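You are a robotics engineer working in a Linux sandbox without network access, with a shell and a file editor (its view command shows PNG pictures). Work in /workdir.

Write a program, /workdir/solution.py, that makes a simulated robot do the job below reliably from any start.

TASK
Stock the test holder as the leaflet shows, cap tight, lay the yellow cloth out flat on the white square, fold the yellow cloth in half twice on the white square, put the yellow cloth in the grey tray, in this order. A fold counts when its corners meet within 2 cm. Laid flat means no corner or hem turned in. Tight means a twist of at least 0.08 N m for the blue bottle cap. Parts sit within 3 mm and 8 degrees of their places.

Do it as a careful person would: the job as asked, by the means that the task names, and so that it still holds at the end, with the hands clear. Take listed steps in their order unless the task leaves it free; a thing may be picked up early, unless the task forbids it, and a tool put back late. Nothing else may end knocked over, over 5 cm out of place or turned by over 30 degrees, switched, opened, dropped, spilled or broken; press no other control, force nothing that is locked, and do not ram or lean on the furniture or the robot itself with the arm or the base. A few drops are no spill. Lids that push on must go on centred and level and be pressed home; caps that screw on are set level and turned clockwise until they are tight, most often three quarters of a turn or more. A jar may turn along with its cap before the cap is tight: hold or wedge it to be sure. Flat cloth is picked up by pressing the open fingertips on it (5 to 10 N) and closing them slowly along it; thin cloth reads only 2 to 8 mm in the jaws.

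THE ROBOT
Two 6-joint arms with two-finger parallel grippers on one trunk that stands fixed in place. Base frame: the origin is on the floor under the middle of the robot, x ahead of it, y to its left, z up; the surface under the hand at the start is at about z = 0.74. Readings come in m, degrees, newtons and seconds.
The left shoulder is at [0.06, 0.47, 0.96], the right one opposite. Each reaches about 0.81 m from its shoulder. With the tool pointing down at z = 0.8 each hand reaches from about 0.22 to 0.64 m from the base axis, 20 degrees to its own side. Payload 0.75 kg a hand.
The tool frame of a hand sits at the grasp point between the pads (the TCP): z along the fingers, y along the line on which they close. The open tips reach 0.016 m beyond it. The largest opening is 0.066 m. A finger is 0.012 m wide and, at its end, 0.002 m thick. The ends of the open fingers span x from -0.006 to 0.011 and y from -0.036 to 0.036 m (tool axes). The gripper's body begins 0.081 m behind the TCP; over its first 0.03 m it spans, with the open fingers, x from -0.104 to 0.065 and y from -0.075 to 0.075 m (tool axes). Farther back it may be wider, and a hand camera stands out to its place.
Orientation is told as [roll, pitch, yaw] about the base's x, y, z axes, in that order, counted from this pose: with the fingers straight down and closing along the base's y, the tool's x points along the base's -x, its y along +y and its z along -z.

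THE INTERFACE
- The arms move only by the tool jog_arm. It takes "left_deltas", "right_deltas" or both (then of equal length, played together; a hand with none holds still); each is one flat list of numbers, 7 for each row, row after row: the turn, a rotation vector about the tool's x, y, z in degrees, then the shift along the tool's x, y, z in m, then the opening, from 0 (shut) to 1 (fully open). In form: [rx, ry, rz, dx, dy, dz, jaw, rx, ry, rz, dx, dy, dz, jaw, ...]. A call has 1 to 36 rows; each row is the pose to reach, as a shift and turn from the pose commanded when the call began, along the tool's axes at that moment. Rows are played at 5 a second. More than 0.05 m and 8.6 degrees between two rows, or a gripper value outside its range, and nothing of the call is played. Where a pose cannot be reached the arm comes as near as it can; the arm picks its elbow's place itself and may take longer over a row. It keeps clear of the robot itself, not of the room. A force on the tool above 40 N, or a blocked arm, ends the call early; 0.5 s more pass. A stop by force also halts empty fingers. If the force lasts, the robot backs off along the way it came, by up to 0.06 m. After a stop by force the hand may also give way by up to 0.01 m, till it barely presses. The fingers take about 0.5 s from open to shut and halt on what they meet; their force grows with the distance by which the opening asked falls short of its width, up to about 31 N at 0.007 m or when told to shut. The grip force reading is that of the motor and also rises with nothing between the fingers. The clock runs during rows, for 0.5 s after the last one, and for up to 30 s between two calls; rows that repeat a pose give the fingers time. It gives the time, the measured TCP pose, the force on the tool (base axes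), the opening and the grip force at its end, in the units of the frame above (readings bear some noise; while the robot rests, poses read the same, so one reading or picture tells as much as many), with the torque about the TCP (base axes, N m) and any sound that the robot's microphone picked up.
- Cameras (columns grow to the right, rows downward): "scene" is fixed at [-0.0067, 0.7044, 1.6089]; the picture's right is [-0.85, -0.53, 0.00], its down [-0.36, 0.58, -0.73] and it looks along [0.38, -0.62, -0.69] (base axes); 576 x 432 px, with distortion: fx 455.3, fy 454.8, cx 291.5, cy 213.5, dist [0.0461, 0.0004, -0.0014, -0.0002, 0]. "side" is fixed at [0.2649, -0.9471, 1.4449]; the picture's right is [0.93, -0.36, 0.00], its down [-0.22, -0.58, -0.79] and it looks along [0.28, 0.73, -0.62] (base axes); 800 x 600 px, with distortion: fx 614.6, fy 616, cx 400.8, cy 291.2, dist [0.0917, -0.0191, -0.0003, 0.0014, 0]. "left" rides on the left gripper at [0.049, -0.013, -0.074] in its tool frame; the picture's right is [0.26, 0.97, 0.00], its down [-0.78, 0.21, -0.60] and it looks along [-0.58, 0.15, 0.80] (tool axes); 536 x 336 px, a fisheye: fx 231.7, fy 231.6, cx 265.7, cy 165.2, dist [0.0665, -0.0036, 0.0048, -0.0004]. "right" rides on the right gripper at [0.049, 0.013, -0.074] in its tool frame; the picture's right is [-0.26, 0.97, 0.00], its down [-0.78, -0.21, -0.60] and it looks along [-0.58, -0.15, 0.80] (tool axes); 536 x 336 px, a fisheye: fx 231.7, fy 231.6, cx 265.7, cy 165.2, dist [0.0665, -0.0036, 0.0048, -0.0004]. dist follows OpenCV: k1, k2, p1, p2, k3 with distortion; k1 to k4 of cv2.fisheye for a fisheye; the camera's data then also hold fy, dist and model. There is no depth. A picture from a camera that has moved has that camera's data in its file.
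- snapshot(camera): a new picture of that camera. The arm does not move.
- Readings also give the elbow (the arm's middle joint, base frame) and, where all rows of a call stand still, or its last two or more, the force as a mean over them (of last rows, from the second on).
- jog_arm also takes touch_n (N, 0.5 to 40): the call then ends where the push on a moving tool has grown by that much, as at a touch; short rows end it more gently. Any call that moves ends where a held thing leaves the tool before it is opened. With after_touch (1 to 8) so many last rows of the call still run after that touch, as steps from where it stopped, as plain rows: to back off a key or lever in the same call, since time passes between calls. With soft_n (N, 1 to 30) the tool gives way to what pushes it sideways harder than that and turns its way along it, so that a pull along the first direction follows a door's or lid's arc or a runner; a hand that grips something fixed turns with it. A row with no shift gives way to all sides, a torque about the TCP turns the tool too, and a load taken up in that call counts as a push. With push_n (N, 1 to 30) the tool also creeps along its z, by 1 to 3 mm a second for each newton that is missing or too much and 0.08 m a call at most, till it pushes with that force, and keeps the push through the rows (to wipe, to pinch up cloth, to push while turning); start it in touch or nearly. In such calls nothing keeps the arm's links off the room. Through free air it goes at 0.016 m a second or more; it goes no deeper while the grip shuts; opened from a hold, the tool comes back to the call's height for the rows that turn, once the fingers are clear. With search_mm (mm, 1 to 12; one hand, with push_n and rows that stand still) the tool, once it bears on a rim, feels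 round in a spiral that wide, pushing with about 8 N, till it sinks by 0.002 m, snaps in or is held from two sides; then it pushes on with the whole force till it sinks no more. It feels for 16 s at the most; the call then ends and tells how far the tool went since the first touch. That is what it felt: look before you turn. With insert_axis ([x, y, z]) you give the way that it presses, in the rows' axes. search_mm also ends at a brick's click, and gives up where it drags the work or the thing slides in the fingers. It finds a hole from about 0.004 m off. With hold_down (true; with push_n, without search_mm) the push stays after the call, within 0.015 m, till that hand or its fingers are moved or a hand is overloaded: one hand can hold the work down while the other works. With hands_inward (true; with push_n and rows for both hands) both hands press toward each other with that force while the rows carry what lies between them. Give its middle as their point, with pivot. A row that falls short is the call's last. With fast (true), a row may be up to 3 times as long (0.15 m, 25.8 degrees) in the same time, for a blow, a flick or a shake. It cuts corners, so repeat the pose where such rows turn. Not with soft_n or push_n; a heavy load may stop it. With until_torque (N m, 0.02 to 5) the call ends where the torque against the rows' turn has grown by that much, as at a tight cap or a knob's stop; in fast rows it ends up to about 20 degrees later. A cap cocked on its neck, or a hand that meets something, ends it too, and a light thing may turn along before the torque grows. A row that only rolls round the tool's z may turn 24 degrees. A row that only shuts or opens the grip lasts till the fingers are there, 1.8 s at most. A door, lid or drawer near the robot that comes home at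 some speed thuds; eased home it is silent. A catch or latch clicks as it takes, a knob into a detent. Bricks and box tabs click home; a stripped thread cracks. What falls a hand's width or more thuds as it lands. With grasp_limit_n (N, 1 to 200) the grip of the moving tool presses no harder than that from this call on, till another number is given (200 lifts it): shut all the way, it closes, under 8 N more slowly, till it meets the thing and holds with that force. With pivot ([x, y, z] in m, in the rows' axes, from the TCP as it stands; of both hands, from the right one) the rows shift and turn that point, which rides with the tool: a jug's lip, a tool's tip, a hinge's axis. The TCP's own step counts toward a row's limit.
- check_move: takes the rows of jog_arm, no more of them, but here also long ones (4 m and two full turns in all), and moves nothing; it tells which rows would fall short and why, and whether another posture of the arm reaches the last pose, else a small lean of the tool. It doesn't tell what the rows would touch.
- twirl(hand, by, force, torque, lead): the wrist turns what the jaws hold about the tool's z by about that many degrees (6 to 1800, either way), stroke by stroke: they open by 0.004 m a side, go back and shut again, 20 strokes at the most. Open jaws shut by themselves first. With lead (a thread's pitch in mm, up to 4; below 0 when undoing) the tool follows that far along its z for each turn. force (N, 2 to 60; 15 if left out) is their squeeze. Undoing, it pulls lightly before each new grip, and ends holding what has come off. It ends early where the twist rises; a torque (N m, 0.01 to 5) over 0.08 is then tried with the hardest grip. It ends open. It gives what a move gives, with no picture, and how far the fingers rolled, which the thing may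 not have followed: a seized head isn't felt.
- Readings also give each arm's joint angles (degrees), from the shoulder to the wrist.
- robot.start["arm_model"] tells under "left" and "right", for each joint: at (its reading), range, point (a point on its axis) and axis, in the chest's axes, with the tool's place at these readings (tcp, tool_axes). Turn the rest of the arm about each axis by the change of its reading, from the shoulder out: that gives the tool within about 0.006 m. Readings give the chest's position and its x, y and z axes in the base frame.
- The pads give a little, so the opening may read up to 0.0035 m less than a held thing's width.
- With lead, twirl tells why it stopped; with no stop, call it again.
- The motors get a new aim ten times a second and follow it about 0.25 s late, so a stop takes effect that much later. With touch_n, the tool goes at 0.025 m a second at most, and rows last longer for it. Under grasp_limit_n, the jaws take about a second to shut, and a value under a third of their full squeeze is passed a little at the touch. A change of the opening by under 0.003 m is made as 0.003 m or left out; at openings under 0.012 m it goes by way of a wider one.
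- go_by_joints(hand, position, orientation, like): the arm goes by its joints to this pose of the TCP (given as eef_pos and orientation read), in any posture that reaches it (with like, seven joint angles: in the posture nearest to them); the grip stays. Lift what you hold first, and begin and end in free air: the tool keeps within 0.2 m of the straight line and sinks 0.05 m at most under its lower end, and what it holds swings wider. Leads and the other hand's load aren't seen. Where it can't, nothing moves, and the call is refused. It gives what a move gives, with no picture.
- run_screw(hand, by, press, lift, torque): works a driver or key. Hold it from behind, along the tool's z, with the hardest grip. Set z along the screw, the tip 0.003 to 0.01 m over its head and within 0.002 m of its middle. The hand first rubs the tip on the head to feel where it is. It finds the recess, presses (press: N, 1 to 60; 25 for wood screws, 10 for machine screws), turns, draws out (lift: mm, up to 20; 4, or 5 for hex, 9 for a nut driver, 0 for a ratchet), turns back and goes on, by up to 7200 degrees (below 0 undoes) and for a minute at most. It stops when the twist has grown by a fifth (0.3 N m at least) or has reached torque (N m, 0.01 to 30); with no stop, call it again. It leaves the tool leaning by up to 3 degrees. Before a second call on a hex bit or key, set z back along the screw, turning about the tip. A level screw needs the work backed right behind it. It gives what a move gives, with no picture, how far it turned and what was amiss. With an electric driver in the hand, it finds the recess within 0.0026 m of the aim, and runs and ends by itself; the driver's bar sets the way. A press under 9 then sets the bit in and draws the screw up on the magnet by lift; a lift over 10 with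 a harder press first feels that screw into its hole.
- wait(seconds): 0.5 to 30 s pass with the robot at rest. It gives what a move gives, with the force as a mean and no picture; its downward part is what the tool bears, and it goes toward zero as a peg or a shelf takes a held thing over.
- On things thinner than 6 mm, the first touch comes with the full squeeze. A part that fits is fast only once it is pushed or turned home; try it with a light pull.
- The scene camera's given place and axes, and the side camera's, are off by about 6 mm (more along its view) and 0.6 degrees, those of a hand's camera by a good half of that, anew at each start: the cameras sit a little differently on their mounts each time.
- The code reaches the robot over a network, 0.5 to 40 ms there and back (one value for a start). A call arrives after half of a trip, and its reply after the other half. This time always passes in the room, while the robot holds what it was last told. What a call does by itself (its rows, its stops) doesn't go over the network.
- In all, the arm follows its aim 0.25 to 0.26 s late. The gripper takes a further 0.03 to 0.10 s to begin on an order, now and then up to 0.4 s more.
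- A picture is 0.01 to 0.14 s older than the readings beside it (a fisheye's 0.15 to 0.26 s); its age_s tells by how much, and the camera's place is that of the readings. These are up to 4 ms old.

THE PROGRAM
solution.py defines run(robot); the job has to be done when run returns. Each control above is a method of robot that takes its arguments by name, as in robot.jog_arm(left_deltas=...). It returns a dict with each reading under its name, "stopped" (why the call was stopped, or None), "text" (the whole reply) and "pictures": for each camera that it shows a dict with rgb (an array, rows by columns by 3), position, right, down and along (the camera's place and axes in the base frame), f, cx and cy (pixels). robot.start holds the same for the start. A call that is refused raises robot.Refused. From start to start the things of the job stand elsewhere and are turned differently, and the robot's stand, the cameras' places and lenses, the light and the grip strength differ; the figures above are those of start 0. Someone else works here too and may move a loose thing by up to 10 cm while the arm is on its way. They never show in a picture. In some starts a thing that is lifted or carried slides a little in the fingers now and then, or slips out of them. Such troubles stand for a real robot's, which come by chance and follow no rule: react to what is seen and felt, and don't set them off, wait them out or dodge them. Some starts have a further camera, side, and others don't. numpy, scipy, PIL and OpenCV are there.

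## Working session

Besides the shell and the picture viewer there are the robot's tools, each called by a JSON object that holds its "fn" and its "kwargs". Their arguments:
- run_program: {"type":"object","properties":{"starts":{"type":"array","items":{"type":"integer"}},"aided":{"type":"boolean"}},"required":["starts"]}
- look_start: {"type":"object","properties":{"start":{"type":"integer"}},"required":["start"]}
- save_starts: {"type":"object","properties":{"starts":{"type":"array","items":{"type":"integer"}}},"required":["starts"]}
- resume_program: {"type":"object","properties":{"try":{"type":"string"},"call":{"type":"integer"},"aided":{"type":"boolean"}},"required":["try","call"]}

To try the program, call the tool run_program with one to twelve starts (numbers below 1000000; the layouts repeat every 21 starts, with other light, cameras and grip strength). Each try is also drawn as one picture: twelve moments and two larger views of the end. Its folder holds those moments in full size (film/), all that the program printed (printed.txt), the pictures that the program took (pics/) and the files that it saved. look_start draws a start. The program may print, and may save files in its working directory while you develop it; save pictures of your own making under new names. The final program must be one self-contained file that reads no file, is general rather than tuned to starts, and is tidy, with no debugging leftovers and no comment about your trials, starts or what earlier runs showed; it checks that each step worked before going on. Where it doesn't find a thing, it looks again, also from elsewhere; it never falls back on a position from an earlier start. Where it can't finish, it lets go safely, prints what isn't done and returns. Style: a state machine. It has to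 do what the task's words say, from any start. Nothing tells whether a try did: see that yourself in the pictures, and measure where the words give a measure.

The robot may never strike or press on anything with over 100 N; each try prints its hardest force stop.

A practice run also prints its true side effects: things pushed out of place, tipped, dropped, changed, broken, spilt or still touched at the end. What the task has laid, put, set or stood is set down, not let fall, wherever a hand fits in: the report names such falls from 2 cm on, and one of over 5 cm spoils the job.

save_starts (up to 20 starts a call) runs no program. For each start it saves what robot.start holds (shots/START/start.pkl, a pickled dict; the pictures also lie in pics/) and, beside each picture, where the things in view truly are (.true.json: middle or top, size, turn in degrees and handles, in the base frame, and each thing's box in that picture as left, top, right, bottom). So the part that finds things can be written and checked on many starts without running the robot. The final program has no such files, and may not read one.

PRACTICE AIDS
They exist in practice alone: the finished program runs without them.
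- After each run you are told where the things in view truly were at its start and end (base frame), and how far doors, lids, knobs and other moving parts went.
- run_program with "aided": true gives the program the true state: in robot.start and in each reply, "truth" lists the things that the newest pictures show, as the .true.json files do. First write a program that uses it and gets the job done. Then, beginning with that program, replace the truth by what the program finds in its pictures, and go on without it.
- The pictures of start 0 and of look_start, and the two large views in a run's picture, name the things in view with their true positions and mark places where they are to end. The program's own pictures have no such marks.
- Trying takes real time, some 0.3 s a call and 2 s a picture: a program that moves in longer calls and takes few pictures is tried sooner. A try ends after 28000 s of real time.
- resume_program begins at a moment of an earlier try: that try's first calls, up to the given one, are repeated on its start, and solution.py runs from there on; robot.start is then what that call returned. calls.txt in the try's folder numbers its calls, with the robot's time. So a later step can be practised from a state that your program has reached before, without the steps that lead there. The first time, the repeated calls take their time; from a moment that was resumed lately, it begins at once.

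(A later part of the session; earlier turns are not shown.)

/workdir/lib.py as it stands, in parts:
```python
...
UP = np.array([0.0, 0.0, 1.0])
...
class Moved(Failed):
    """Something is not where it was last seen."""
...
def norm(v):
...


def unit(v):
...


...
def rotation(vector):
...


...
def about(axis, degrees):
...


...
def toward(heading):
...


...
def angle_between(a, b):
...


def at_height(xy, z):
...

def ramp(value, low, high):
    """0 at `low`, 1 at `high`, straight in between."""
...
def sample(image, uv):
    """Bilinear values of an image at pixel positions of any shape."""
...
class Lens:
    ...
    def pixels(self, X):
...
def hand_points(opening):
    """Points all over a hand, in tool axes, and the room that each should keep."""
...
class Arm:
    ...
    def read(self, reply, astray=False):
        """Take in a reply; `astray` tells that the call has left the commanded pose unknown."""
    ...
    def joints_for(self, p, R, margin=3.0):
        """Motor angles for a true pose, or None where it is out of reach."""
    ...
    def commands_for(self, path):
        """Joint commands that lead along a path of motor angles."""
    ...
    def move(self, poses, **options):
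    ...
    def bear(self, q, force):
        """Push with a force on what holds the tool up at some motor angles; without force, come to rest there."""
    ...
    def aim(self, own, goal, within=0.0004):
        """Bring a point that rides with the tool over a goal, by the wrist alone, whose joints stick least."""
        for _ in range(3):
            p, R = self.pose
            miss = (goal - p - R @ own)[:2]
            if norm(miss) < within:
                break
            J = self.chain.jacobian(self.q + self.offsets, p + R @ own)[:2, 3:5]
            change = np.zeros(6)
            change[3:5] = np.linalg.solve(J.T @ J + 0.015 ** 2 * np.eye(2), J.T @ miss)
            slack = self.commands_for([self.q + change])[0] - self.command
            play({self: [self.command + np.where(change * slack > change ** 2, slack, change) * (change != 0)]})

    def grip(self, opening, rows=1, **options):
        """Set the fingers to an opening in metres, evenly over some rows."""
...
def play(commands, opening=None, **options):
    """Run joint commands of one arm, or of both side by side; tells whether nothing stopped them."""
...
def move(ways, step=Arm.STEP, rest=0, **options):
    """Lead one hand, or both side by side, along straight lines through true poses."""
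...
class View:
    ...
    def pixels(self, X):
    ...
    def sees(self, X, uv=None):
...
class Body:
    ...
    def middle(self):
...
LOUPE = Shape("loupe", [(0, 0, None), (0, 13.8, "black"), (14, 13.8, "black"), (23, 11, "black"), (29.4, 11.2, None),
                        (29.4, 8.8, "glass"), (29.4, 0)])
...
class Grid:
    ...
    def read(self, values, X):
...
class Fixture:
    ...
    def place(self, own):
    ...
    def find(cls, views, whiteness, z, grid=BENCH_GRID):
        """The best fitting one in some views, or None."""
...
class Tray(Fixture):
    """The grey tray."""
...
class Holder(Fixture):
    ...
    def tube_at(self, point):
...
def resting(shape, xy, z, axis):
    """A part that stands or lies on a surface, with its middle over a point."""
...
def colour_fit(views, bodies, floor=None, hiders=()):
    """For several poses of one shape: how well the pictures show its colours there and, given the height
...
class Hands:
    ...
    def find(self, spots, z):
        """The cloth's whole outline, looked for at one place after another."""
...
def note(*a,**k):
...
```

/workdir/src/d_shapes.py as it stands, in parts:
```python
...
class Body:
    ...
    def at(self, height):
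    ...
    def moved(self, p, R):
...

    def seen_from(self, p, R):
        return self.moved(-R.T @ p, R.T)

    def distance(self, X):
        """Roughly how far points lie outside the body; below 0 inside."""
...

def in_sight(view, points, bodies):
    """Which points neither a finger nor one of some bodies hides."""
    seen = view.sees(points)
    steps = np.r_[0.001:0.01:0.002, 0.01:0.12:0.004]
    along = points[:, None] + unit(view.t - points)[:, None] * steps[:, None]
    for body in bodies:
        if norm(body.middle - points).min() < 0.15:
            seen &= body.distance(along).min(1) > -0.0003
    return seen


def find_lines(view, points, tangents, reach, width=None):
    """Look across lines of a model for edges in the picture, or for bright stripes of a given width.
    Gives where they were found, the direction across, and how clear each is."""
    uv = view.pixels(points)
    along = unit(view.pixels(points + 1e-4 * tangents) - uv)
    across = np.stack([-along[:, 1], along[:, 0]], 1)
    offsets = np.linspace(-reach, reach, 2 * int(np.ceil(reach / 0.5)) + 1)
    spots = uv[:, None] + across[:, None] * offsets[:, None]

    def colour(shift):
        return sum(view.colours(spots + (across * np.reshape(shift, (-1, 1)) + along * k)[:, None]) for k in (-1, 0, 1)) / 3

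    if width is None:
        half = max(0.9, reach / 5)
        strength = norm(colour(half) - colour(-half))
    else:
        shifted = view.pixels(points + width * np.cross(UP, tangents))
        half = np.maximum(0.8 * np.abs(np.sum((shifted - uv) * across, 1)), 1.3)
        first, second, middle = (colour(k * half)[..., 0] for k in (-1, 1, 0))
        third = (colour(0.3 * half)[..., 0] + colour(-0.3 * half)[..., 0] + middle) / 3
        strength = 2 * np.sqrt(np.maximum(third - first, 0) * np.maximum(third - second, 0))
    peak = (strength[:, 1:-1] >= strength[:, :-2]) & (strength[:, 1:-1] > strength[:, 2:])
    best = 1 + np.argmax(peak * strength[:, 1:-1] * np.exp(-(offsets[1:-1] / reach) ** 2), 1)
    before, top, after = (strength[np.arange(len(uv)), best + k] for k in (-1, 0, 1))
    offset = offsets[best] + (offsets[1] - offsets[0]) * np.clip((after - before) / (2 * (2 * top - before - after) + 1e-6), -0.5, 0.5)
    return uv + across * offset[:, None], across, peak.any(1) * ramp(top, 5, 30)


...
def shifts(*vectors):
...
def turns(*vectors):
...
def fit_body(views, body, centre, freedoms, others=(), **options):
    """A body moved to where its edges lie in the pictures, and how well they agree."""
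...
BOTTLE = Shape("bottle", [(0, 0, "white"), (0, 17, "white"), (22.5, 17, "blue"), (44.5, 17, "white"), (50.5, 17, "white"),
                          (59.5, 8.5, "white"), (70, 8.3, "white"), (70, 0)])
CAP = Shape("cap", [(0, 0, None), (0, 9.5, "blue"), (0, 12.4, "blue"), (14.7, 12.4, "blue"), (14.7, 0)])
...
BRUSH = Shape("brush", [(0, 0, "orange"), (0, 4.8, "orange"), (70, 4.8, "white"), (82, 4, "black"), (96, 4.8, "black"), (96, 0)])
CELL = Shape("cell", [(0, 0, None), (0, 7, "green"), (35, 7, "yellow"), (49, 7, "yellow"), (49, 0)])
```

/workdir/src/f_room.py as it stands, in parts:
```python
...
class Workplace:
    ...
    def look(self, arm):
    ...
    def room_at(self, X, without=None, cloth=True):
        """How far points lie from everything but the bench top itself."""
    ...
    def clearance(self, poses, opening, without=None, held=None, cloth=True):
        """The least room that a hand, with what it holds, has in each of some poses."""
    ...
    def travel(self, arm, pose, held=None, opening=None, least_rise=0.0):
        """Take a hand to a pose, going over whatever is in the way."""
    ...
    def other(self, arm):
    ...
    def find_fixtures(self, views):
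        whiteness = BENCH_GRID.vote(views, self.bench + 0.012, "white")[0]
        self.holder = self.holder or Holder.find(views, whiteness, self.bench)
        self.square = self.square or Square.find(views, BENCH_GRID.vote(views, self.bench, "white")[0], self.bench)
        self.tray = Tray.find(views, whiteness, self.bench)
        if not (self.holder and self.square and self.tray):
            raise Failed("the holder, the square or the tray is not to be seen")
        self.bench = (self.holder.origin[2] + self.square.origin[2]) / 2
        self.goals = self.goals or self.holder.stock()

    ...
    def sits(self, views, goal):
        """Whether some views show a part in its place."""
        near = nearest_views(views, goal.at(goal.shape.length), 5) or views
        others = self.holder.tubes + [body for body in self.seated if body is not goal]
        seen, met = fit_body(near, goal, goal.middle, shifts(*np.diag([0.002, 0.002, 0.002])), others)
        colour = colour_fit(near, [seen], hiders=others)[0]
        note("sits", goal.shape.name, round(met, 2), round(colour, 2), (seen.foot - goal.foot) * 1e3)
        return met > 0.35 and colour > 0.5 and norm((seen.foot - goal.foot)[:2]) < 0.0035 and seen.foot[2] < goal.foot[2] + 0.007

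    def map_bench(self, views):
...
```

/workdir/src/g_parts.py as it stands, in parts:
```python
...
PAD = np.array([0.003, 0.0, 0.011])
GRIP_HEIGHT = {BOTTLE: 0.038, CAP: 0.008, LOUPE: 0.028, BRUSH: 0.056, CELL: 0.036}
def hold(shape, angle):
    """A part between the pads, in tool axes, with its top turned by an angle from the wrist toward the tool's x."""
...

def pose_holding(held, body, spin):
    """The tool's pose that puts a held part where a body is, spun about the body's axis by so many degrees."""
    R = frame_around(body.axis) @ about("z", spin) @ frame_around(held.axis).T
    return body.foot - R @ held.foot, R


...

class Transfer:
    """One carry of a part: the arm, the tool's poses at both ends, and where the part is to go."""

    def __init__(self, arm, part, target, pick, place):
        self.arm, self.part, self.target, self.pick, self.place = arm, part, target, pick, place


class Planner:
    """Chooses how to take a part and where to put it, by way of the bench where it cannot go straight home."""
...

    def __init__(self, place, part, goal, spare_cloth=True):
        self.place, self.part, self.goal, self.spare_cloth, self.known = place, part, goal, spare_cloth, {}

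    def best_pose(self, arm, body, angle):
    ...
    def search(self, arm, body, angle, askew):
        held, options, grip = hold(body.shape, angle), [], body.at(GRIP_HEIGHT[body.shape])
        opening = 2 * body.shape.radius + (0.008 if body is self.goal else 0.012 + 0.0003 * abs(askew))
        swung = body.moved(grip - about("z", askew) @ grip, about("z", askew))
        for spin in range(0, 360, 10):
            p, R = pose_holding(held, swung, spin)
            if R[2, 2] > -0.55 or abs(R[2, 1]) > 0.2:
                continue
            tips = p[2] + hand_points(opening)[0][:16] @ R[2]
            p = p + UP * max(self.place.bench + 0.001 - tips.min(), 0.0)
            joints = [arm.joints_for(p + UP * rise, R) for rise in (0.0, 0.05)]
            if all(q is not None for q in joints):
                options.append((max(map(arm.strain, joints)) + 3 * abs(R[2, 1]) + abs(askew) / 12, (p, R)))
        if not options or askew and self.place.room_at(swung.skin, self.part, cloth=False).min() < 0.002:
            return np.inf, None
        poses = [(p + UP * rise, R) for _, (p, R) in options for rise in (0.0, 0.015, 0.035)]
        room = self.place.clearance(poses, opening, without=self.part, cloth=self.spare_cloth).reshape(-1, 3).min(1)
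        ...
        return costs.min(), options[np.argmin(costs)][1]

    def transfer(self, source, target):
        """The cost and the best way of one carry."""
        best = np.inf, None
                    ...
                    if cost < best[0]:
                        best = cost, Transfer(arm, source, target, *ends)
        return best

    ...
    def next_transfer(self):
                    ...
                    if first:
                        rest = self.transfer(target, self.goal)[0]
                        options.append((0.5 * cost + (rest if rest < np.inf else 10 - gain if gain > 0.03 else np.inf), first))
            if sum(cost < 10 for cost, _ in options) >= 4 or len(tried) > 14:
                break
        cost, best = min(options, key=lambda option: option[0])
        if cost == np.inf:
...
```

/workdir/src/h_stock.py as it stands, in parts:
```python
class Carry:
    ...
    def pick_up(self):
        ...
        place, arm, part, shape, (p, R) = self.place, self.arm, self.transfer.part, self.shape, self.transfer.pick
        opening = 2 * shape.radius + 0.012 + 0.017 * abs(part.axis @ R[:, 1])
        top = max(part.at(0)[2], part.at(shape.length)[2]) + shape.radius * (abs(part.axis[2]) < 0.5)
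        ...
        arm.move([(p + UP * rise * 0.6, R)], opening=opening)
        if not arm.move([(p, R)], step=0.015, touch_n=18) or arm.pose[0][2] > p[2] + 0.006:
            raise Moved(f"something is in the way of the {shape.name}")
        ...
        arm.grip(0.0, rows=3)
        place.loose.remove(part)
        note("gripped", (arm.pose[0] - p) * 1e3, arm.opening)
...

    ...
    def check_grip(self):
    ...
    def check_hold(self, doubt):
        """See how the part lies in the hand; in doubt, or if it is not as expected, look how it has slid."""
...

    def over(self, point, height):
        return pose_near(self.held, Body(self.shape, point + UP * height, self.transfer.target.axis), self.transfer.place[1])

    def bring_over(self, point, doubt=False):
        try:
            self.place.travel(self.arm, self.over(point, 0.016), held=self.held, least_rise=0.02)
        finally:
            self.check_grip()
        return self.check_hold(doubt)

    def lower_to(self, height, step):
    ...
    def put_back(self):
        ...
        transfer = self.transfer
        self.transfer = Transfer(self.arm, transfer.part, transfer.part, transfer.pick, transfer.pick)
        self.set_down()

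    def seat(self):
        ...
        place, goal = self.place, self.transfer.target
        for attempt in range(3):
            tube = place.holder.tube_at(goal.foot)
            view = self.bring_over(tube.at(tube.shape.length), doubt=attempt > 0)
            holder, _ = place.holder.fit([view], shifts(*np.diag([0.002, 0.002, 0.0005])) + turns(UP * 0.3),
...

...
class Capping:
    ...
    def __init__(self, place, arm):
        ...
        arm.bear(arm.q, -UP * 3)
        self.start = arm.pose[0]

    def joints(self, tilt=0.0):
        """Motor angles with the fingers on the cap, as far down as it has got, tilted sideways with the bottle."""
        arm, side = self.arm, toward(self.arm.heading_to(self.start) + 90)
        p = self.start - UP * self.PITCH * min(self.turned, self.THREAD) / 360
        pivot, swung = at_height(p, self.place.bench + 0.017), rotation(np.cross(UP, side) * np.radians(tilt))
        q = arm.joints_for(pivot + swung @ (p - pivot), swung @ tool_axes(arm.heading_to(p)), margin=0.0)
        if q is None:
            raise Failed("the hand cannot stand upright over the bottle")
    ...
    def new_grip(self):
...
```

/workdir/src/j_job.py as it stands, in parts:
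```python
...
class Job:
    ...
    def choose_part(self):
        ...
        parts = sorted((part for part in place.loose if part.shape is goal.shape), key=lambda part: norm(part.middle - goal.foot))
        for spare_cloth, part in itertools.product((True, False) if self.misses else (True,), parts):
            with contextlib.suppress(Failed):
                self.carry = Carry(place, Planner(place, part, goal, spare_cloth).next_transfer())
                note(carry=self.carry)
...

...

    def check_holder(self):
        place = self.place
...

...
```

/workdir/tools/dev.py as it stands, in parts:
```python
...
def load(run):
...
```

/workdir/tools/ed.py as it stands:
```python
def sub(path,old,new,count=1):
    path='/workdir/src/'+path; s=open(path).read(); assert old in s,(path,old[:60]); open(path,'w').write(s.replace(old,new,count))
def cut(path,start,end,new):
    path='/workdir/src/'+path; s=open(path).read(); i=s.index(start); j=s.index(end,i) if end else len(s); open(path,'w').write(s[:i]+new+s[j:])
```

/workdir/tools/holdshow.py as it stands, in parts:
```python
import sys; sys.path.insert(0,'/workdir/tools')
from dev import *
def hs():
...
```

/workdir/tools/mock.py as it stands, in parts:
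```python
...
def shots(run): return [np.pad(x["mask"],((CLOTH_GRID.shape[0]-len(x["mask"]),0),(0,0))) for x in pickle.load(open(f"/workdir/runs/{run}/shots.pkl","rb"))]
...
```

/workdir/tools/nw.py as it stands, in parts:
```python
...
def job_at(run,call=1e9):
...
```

```bash
cd /workdir; cat > /tmp/p.py <<'EOF'
import sys; sys.path.insert(0,'/workdir/tools')
from ed import *
# sits
sub('f_room.py','''        return met > 0.35 and colour > 0.5 and norm((seen.foot - goal.foot)[:2]) < 0.0035 and seen.foot[2] < goal.foot[2] + 0.007
''','''        shows = colour > (0.2 if goal.shape is CELL else 0.42) and met + colour > 0.8
        return shows and norm((seen.foot - goal.foot)[:2]) < 0.004 and seen.foot[2] < goal.foot[2] + 0.007
''')
sub('f_room.py','self.tray = Tray.find(views, whiteness, self.bench)\n','self.tray = Tray.find(views, whiteness, self.bench) or self.tray\n')
# hold search
sub('g_parts.py','''class Transfer:
    """One carry of a part: the arm, the tool's poses at both ends, and where the part is to go."""

    def __init__(self, arm, part, target, pick, place):
        self.arm, self.part, self.target, self.pick, self.place = arm, part, target, pick, place
''','''def slid_poses(view, body, pad, closing):
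    """The few ways in which a part may have slid and swung between the pads that best suit a picture."""
    image = cv2.GaussianBlur(np.log(view.rgb * view.gains + 25).astype(np.float32), None, 1.0)
    du, dv = (cv2.Sobel(image, cv2.CV_32F, *order) / 8 for order in ((1, 0), (0, 1)))
    slopes = np.dstack([(du * du).sum(-1), (du * dv).sum(-1), (dv * dv).sum(-1)])
    level = unit(np.cross(closing, UP))
    slides = 0.001 * np.array([level * aside + np.cross(level, closing) * up for aside in range(-10, 11) for up in np.arange(-15, 16, 1.5)])
    found, chosen = [], []
    for turn in range(-24, 25, 6):
        swung = body.swung(pad, rotation(closing * np.radians(turn)))
        points, tangents = swung.edges(view.t)
        shown = unhidden(view.t, points, [swung])
        points, tangents = points[shown], tangents[shown]
        u, v = unit(view.pixels(points + 1e-4 * tangents) - view.pixels(points)).T
        uv = view.pixels(points + slides[:, None])
        seen = view.sees(points + slides[:, None], uv)
        across = np.sqrt(np.maximum(np.sum(sample(slopes, uv) * np.stack([v * v, -2 * u * v, u * u], 1), -1), 0))
        edges = np.sum(np.tanh(across / 0.08) * seen, 1) / (seen.sum(1) + 15)
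        best = np.argsort(-edges)[:25]
        poses = [swung.moved(slide, np.eye(3)) for slide in slides[best]]
        found += zip(edges[best] + 0.3 * colour_fit([view], poses) - abs(turn) / 200, poses)
    for _, pose in sorted(found, key=lambda pair: -pair[0]):
        if len(chosen) < 6 and all(np.abs(pose.skin - other.skin).max() > 0.004 for other in chosen):
            chosen.append(pose)
    return chosen


def find_hold(view, held):
    """How a part lies in the hand according to a picture; the more it differs from what was thought, the clearer it must be."""
    p, R = view.tool
    pad, thought, height = p + R @ PAD, held.moved(p, R), GRIP_HEIGHT[held.shape]
    freedoms = shifts(R[:, 0] * 0.002, R[:, 1] * 0.0005, R[:, 2] * 0.002) + turns(R[:, 1] * 1.5, R[:, 0] * 0.7)
    best = 0.3, thought
    for guess in [thought] + slid_poses(view, thought, pad, R[:, 1]):
        seen, met = fit_body([view], guess, pad, freedoms, reaches=(0.004, 0.002, 0.001, 0.0006)[guess is not thought:])
        slide = seen.at(height) - thought.at(height)
        doubt = 20 * norm(slide[:2]) + 8 * abs(slide[2]) + angle_between(seen.axis, thought.axis) / 60 + 0.12 * (guess is not thought)
        best = max(best, (met + 0.3 * colour_fit([view], [seen])[0] - doubt, seen), key=lambda pair: pair[0])
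    note("hold", round(best[0], 2), (best[1].at(height) - thought.at(height)) * 1e3, round(angle_between(best[1].axis, thought.axis), 1))
    return best[1].seen_from(p, R)


class Transfer:
    """One carry of a part: the arm, where the part is to go, the tool's poses at both ends, and the room between the fingers."""

    def __init__(self, arm, part, target, pick, place, slack):
        self.arm, self.part, self.target, self.pick, self.place, self.slack = arm, part, target, pick, place, slack
''')
sub('d_shapes.py','''    def seen_from(self, p, R):
        return self.moved(-R.T @ p, R.T)
''','''    def swung(self, pivot, R):
        return self.moved(pivot - R @ pivot, R)

    def seen_from(self, p, R):
        return self.moved(-R.T @ p, R.T)
''')
cut('d_shapes.py','def in_sight','def find_lines','''def unhidden(eye, points, bodies):
    """Which points none of some bodies hides."""
    seen = np.ones(len(points), bool)
    steps = np.r_[0.001:0.01:0.002, 0.01:0.12:0.004]
    along = points[:, None] + unit(eye - points)[:, None] * steps[:, None]
    for body in bodies:
        if norm(body.middle - points).min() < 0.15:
            seen &= body.distance(along).min(1) > -0.0003
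    return seen


def in_sight(view, points, bodies):
    return view.sees(points) & unhidden(view.t, points, bodies)


''')
cut('h_stock.py','    def check_hold','    def over','')
sub('h_stock.py','''    def bring_over(self, point, doubt=False):
        try:
            self.place.travel(self.arm, self.over(point, 0.016), held=self.held, least_rise=0.02)
        finally:
            self.check_grip()
        return self.check_hold(doubt)
''','''    def bring_over(self, point):
        """Carry the part to a little above a point, and see how it lies in the hand by then."""
        try:
            self.place.travel(self.arm, self.over(point, 0.018), held=self.held, least_rise=0.02)
            view = self.place.look(self.arm)
        finally:
            self.check_grip()
        self.held = find_hold(view, self.held)
        return view
''')
sub('h_stock.py','''        for attempt in range(3):
            tube = place.holder.tube_at(goal.foot)
            view = self.bring_over(tube.at(tube.shape.length), doubt=attempt > 0)''','''        for _ in range(3):
            tube = place.holder.tube_at(goal.foot)
            view = self.bring_over(tube.at(tube.shape.length))''')
sub('h_stock.py','''        for attempt in range(3):
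            bottle = place.goals[0]
            view = self.bring_over(bottle.at(BOTTLE.length), doubt=attempt > 0)''','''        for _ in range(3):
            bottle = place.goals[0]
            view = self.bring_over(bottle.at(BOTTLE.length))''')
sub('h_stock.py','transfer.pick, transfer.pick)','transfer.pick, transfer.pick, transfer.slack)')
sub('h_stock.py','opening = 2 * shape.radius + 0.012 + 0.017 * abs(part.axis @ R[:, 1])','opening = 2 * shape.radius + self.transfer.slack + 0.017 * abs(part.axis @ R[:, 1])')
cut('h_stock.py','        if not arm.move([(p, R)], step=0.015, touch_n=18)','        place.loose.remove','''        if not arm.move([(p, R)], step=0.012) or arm.pose[0][2] > p[2] + 0.008:
            raise Moved(f"something is in the way of the {shape.name}")
        q, on_bench = arm.joints_for(p, R, margin=-9.0), tips_height(p, R, opening) < place.bench + 0.0018
        if abs(arm.pose[0][2] - p[2]) > 0.0015 and not on_bench:
            play({arm: arm.commands_for([q])})
        if norm((arm.pose[0] - p)[:2]) > 0.0015 and not on_bench:
            arm.aim(np.zeros(3), p, within=0.001)
        if on_bench:
            arm.bear(q, -UP * 3)
        arm.grip(0.0, rows=3)
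''')
sub('g_parts.py','''def pose_holding(''','''def tips_height(p, R, opening):
    return p[2] + (hand_points(opening)[0][:16] @ R[2]).min()


def pose_holding(''')
sub('g_parts.py','''    def __init__(self, place, part, goal, spare_cloth=True):
        self.place, self.part, self.goal, self.spare_cloth, self.known = place, part, goal, spare_cloth, {}
''','''    def __init__(self, place, part, goal, roomy=True):
        """Unless `roomy`, the fingers open less, may touch the cloth, and may brush past things."""
        self.place, self.part, self.goal, self.roomy, self.known = place, part, goal, roomy, {}
        self.slack, self.least_room = (0.012, 0.0015) if roomy else (0.006, -0.0005)
''')
cut('g_parts.py','        held, options, grip =','    def transfer','''        held, options = hold(body.shape, angle), []
        opening = 2 * body.shape.radius + (0.008 if body is self.goal else self.slack + 0.0003 * abs(askew))
        swung = body.swung(body.at(GRIP_HEIGHT[body.shape]), about("z", askew))
        most_tilt = 0.52 if body is self.part and abs(body.axis[2]) < 0.5 else 0.2
        for spin in range(0, 360, 5 if most_tilt > 0.2 else 10):
            p, R = pose_holding(held, swung, spin)
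            if R[2, 2] > -0.55 or abs(R[2, 1]) > most_tilt:
                continue
            p = p + UP * max(self.place.bench + 0.001 - tips_height(p, R, opening), 0.0)
            joints = [arm.joints_for(p + UP * rise, R) for rise in (0.0, 0.05)]
            if all(q is not None for q in joints):
                cost = max(map(arm.strain, joints)) + 3 * abs(R[2, 1]) + 5 * ramp(abs(R[2, 1]), 0.18, 0.5) + abs(askew) / 12
                options.append((cost, (p, R)))
        if not options or askew and self.place.room_at(swung.skin, self.part, cloth=False).min() < 0.002:
            return np.inf, None
        poses = [(p + UP * rise, R) for _, (p, R) in options for rise in (0.0, 0.015, 0.035)]
        room = self.place.clearance(poses, opening, without=self.part, cloth=self.roomy).reshape(-1, 3).min(1)
        costs = np.where(room > self.least_room, [cost for cost, _ in options] + 2 * ramp(room, 0.009, 0.0015), np.inf)
        return costs.min(), options[np.argmin(costs)][1]

''')
sub('g_parts.py','Transfer(arm, source, target, *ends)','Transfer(arm, source, target, *ends, self.slack)')
sub('g_parts.py','''                        rest = self.transfer(target, self.goal)[0]
''','''                        rest = self.transfer(target, self.goal)[0]
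                        if shape is CAP and axis is not UP:
                            upright = resting(shape, spot, self.place.bench, UP)
                            rest = 2 + self.transfer(target, upright)[0] + self.transfer(upright, self.goal)[0]
''')
sub('g_parts.py','(rest if rest < np.inf else 10 - gain if gain > 0.03 else np.inf)','(rest if rest < np.inf else 14 - gain if gain > 0.03 else np.inf)')
sub('g_parts.py','sum(cost < 10 for cost, _ in options)','sum(cost < 13 for cost, _ in options)')
sub('j_job.py','''        for spare_cloth, part in itertools.product((True, False) if self.misses else (True,), parts):''','''        for roomy, part in itertools.product((True, False), parts):''')
sub('j_job.py','Planner(place, part, goal, spare_cloth)','Planner(place, part, goal, roomy)')
# capping
sub('h_stock.py','''        self.start = arm.pose[0]

''','''        self.start = arm.pose[0]
        proper = place.goals[1].at(GRIP_HEIGHT[CAP] + PAD[2] + self.PITCH * self.THREAD / 360)
        if norm((self.start - proper)[:2]) > 0.004 or self.start[2] > proper[2] + 0.0045:
            self.start = proper
            arm.grip(2 * CAP.radius + 0.012)
            play({arm: arm.commands_for([self.joints()[0]])})
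            self.new_grip()

''')
EOF
python3 /tmp/p.py; python3 tools/build.py; cat > /tmp/a.py <<'EOF'
import sys,glob; sys.path.insert(0,'/workdir/tools')
from nw import *
def show(T,goal): return f"{T.arm.hand} {'direct' if T.target is goal else (T.target.middle*1e3).round(),T.target.axis.round(1)} lean {[round(angle_between(x[1][:,2],-UP)) for x in (T.pick,T.place)]} askew {round(abs(90-angle_between(T.part.axis,T.pick[1][:,1])))} tilt {np.degrees(np.arcsin(abs(T.pick[1][2,1]))):.0f}"
for run,call,sh in [(f'045_start{k}',70,BRUSH) for k in (0,1,2,6,8,10,11,13,15,16,18,20)]+[('045_start2',330,BRUSH),('045_start6',330,CAP),('045_start6',420,CAP)]:
    J=job_at(run,call); W=J.place; part=[b for b in W.loose if b.shape is sh][0]; goal=[g for g in W.goals if g.shape is sh][0]
    if sh is BRUSH: W.seated=W.goals[:3]; W.loose=[b for b in W.loose if b.shape in (BRUSH,CELL)]
    for roomy in (True,False):
        t=time.time()
        try: P=Planner(W,part,goal,roomy); print(run,sh.name,roomy,show(P.next_transfer(),goal),round(P.transfer(part,goal)[0],1),round(time.time()-t,1)); break
        except Failed as e: print(run,e,round(time.time()-t,1))
EOF
python3 /tmp/a.py; cat > /tmp/h3.py <<'EOF'
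import sys; sys.path.insert(0,'/workdir/tools')
from holdshow import *
E=[]
for s in hs():
    b=find_hold(s['view'],s['prior']); d=b.foot-s['true'].foot; ax=s['true'].axis; e=norm(d-ax*(d@ax))*1e3,d@ax*1e3; E.append(e)
    if e[0]>3 or abs(e[1])>6: print(s['run'],s['k'],s['shape'].name,s['tilt'],np.round(e,1))
print(np.median(np.abs(E),0))
EOF
python3 /tmp/h3.py
```

```text
045_start0 brush True right (array([ 410., -140.,  750.]), array([-0.7,  0.7,  0. ])) lean [0, 0] askew 0 tilt 0 6.7 1.4
045_start1 brush True left (array([350., -80., 743.]), array([ 0.8, -0.6,  0. ])) lean [36, 35] askew 34 tilt 10 inf 2.5
045_start2 brush True right ('direct', array([0., 0., 1.])) lean [36, 55] askew 20 tilt 10 4.6 2.2
045_start6 brush True right ('direct', array([0., 0., 1.])) lean [45, 45] askew 0 tilt 0 2.2 0.2
045_start8 brush True left (array([500.,  10., 746.]), array([-0., -1.,  0.])) lean [47, 45] askew 34 tilt 15 inf 3.9
045_start10 brush True right ('direct', array([0., 0., 1.])) lean [45, 45] askew 0 tilt 0 2.2 0.1
045_start11 brush True left (array([350., -20., 744.]), array([-1. , -0.3,  0. ])) lean [40, 36] askew 0 tilt 20 inf 2.5
045_start13 brush True right ('direct', array([0., 0., 1.])) lean [35, 55] askew 0 tilt 0 2.4 0.2
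045_start15 brush True left (array([350., 130., 746.]), array([-0.9, -0.4,  0. ])) lean [35, 35] askew 0 tilt 5 inf 7.6
045_start16 brush True right ('direct', array([0., 0., 1.])) lean [35, 55] askew 0 tilt 0 2.3 0.4
045_start18 brush True right ('direct', array([0., 0., 1.])) lean [38, 55] askew 0 tilt 15 4.7 2.9
045_start20 brush True right ('direct', array([0., 0., 1.])) lean [45, 45] askew 35 tilt 0 5.4 1.8
045_start2 brush True right (array([350., -80., 743.]), array([-1. , -0.2,  0. ])) lean [32, 20] askew 0 tilt 25 inf 3.1
045_start6 cap True right (array([380., -20., 751.]), array([-1. , -0.3,  0. ])) lean [3, 0] askew 0 tilt 0 inf 6.0
045_start6 cap True right (array([350., -50., 751.]), array([-0.8,  0.6,  0. ])) lean [1, 0] askew 0 tilt 0 inf 3.5
045_start1 453 brush 92 [11.9 -1.9]
045_start10 287 cell 0 [  3.8 -17.7]
045_start10 299 cell 1 [  5.3 -17.4]
045_start10 637 cell 2 [  1.2 -16.5]
045_start10 649 cell 1 [  1.5 -19.3]
045_start11 251 cell 1 [ 1.6 -6.4]
045_start13 68 bottle 1 [3.5 1. ]
045_start13 143 loupe 1 [3.1 4.2]
045_start13 178 brush 1 [ 3.7 -0.7]
045_start15 176 brush 89 [ 4.3 -0.7]
045_start15 477 cell 8 [  1.4 -20.9]
045_start2 240 brush 8 [7.7 0. ]
[1.11 1.91]
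```

```bash
cd /workdir; cat > /tmp/a.py <<'EOF'
import sys,glob; sys.path.insert(0,'/workdir/tools')
from nw import *
rng=np.random.default_rng(int(sys.argv[1]))
for sh in (CAP,CAP,CAP,CAP,LOUPE,LOUPE,LOUPE,BOTTLE,BOTTLE,CELL,CELL,CELL,BRUSH,BRUSH):
    run=f'045_start{rng.choice([0,1,2,6,8,10,11,13,15,16,18,20])}'
    J=job_at(run,70); W=J.place; k=[g.shape for g in W.goals].index(sh); goal=W.goals[k]; W.seated=W.goals[:k]
    old=[b for b in W.loose if b.shape is sh][0]; W.loose=[b for b in W.loose if b is not old and b.shape not in [g.shape for g in W.seated]]
    while True:
        s=rng.random(); xy=(old.middle*s+goal.middle*(1-s))[:2]+rng.normal(0,.04,2); ax=-UP if rng.random()<.3 and sh in (CAP,LOUPE) else toward(rng.uniform(0,360))
        part=resting(sh,xy,W.bench,ax)
        if W.room_at(part.skin).min()>.002 and W.holder.distance(at_height(part.skin,W.bench)).min()>.002: break
    o=f'{run[9:]} {sh.name} {(xy*1e3).round()} {ax.round(1)} room {W.room_at(part.skin).min()*1e3:.0f}:'; t=time.time()
    for n in range(5):
        W.loose.append(part); T=None
        for roomy in (True,False):
            with contextlib.suppress(Failed): T=Planner(W,part,goal,roomy).next_transfer(); break
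        W.loose.remove(part)
        if T is None: o+=' NONE'; break
        o+=f" {T.arm.hand[0]}{'' if roomy else '!'}{[round(angle_between(x[1][:,2],-UP)) for x in (T.pick,T.place)]}"
        if T.target is goal: o+=' HOME'; break
        part=T.target; o+=f'{(part.middle[:2]*1e3).round()}{"up" if part.axis[2]>.5 else ""}'
    print(o,round(time.time()-t),flush=True)
EOF
python3 /tmp/a.py 1 > /tmp/o1 & python3 /tmp/a.py 2 > /tmp/o2; wait; cat /tmp/o1 /tmp/o2
```

```text
10 cap [ 521. -101.] [-0.9  0.5  0. ] room 67: r[5, 0][ 530. -110.] r[36, 55][ 530. -110.]up r[0, 0] HOME 9
11 cap [627. -98.] [-0. -0. -1.] room 38: r[45, 45][320.  10.] r[45, 45][350. -20.]up r[0, 0] HOME 7
18 cap [ 514. -334.] [-1.   0.3  0. ] room 16: r[10, 0][350. -80.] r[45, 45][350. -80.]up r[0, 0] HOME 7
16 cap [ 585. -196.] [ 1.  -0.2  0. ] room 34: r[5, 0][320. -20.] l[45, 45][320. -20.]up r[0, 0] HOME 7
1 loupe [ 498. -153.] [-1.  -0.1  0. ] room 8: r[45, 45][350. -80.]up r[0, 0] HOME 1
15 loupe [ 626. -179.] [0.6 0.8 0. ] room 50: r[20, 20][ 470. -110.] r[35, 55] HOME 6
11 loupe [ 593. -314.] [-0.8 -0.5  0. ] room 11: r[10, 0][350. -20.] r[45, 45] HOME 1
16 bottle [616. -86.] [ 0.5 -0.9  0. ] room 10: r[25, 0][ 500. -260.] r[35, 55] HOME 1
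6 bottle [580. -21.] [-0.4 -0.9  0. ] room 53: r[45, 45] HOME 0
0 cell [ 649. -513.] [-0.5  0.8  0. ] room 22: r[0, 0][ 410. -140.] r[45, 45][ 410. -140.]up r[0, 0] HOME 2
20 cell [ 514. -277.] [-0.8 -0.6  0. ] room 59: r[35, 55][ 500. -290.]up r[0, 0] HOME 2
11 cell [ 519. -225.] [-1.   0.1  0. ] room 30: r[35, 55][350. -20.]up r[0, 0] HOME 1
11 brush [ 591. -162.] [-0.3  1.   0. ] room 31: r[10, 0][350. -20.] r[45, 45] HOME 1
2 brush [ 613. -164.] [ 0.5 -0.8  0. ] room 8: r[15, 0][350. -80.] r[45, 45] HOME 1
18 cap [ 527. -272.] [-0. -0. -1.] room 68: r[45, 45][ 470. -170.] r[45, 45][ 500. -290.]up r[0, 0] HOME 7
6 cap [ 517. -297.] [-0.4  0.9  0. ] room 63: r[46, 45][ 530. -260.]up r[0, 0] HOME 4
18 cap [ 543. -323.] [-0.6 -0.8  0. ] room 27: r[0, 0][350. -80.] r[45, 45][350. -80.]up r[0, 0] HOME 6
20 cap [ 549. -301.] [-0.9  0.4  0. ] room 9: r[45, 45][ 470. -290.]up r[0, 0] HOME 4
10 loupe [ 601. -335.] [-0. -0. -1.] room 20: r[45, 46][ 530. -140.] r[35, 55] HOME 3
18 loupe [ 631. -385.] [-0.7 -0.7  0. ] room 49: r[40, 55][ 500. -290.]up r[0, 0] HOME 1
2 loupe [ 694. -214.] [1.  0.3 0. ] room 21: r[35, 35][350. -80.] r[45, 45] HOME 1
11 bottle [ 508. -177.] [-0.3  1.   0. ] room 2: r![35, 55] HOME 9
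10 bottle [ 608. -211.] [-0.4  0.9  0. ] room 21: r[5, 0][ 470. -200.] r[35, 55] HOME 1
0 cell [ 661. -579.] [0.9 0.3 0. ] room 30: r[22, 20][ 380. -110.] r[45, 45][ 380. -110.]up r[0, 0] HOME 3
16 cell [ 602. -319.] [-0.8  0.7  0. ] room 15: r[46, 45][ 500. -260.]up r[0, 0] HOME 1
20 cell [ 469. -418.] [-0.9 -0.4  0. ] room 3: r![36, 55][ 500. -290.]up r[0, 0] HOME 10
1 brush [608.  65.] [-1.   0.2  0. ] room 22: l[35, 35][350. -80.] r[45, 45] HOME 2
15 brush [569. 113.] [0. 1. 0.] room 72: l[20, 20][350. 130.] r[35, 55] HOME 5
```

```bash
cd /workdir; python3 - <<'EOF'
import pickle,numpy as np
np.set_printoptions(precision=0,suppress=True,linewidth=200)
for st in (11,13,16,20):
    L=open(f'runs/045_start{st}/out.txt').read().split('\n'); S=pickle.load(open(f'runs/045_start{st}/shots.pkl','rb'))
    for s in S:
        if s['area']<.6 and s['true'] and .2<s['area']:
            C=np.array(s['true']['own_corners']); d=sorted(np.linalg.norm(C[i]-C[j]) for i in range(4) for j in range(i))
            if d[1]<.03: print(st,s['call'],round(s['area'],2),((C-np.r_[s['centre'],.74])*1e3).round().astype(int).tolist(),s['true']['top_z'])
print(s['true'])
EOF
cat tools/ws.py; grep -n "Flip" runs/045_start{11,13,16,20}/out.txt
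```

```text
11 478 0.54 [[61, 128, 1], [61, -130, 1], [58, -131, 1], [63, 124, 1]] 0.749
11 502 0.27 [[57, -58, 14], [60, -66, 1], [58, -66, 4], [58, -64, 11]] 0.757
11 537 0.26 [[58, 36, 16], [62, 50, 14], [62, 41, 20], [62, 43, 23]] 0.763
13 709 0.51 [[62, 125, 5], [62, 122, 1], [43, -136, 2], [56, -130, 1]] 0.757
13 735 0.26 [[51, -71, 3], [49, -43, 6], [44, -71, 3], [58, -61, 1]] 0.787
16 557 0.53 [[33, 138, 7], [49, 130, 1], [58, -126, 2], [58, -116, 2]] 0.756
16 581 0.27 [[37, -59, 9], [43, -31, 23], [57, -64, 1], [61, -48, 1]] 0.764
16 610 0.34 [[68, 18, 5], [52, 12, 16], [19, 108, 1], [30, 91, 1]] 0.774
16 635 0.25 [[47, 46, 18], [45, 35, 26], [-1, 67, 1], [4, 59, 1]] 0.783
20 457 0.53 [[56, 123, 8], [59, 127, 1], [62, -132, 1], [63, -127, 1]] 0.754
20 485 0.28 [[55, -67, 4], [51, -53, 21], [60, -68, 1], [61, -63, 1]] 0.775
20 514 0.27 [[62, 38, 9], [38, 48, 23], [64, 42, 5], [63, 41, 6]] 0.773
{'name': 'yellow cloth', 'centre': [0.426, 0.085, 0.742], 'corners': [[0.304, 0.216, 0.741], [0.3, -0.042, 0.747], [0.554, -0.031, 0.741], [0.561, 0.201, 0.741]], 'top_z': 0.756, 'own_corners': [[0.304, 0.216, 0.741], [0.561, 0.201, 0.741], [0.554, -0.031, 0.741], [0.3, -0.042, 0.747]], 'lies_open': 0.94}
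"""montage of tagged snapshots: ws.py cols centre tag run..."""
import sys; sys.path.insert(0,'/workdir/tools')
from dev import *
ims=[];L=[]; cols=int(sys.argv[1]); half=float(sys.argv[2]); sl=sys.argv[3]
for run in sys.argv[4:]:
    s,log=pickle.load(open(f'/workdir/runs/{run}/log.pkl','rb')); mine=[]
    for k,(n,kw,r,tag) in enumerate(log):
        if n=='snapshot' and tag=='snap':
            p=r['pictures'][kw['camera']]; im=cv2.imdecode(p['rgb'],1)[...,::-1]
            if kw['camera'] in HANDS: im=cv2.resize(im[:270,88:448],(320,240),interpolation=cv2.INTER_AREA)
            else:
                t=[t for t in r.get('truth') or [] if t['name']=='yellow cloth']; c=np.array(t[0]['centre']) if t else np.array([.43,.05,.78])
                X=(c-p['position'])@np.stack([p['right'],p['down'],p['along']],1); u,v=Lens(p).pixels(X); h=half/X[2]*p['f']; z=160/h
                im=cv2.warpAffine(im,np.array([[z,0,160-z*u],[0,z,120-z*v]]),(320,240),flags=cv2.INTER_CUBIC)
            mine.append((np.ascontiguousarray(im),f'{run[9:]} {k+1} {tag}'))
    for im,l in eval(f'mine[{sl}]'): ims.append(im); L.append(l)
mont(ims,cols,'/workdir/view/b.png',labels=L)
runs/045_start11/out.txt:103:   Flip 0.2 [('l', [400, 271], 0)] turn 0 way 
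runs/045_start13/out.txt:138:   Flip 0.3 [('l', [403, 171], -1)] turn 0 way 
runs/045_start16/out.txt:117:   Flip 0.2 [('l', [402, 223], 1)] turn 0 way 
runs/045_start20/out.txt:96:   Flip 0.3 [('l', [398, 179], 1)] turn 0 way 
```

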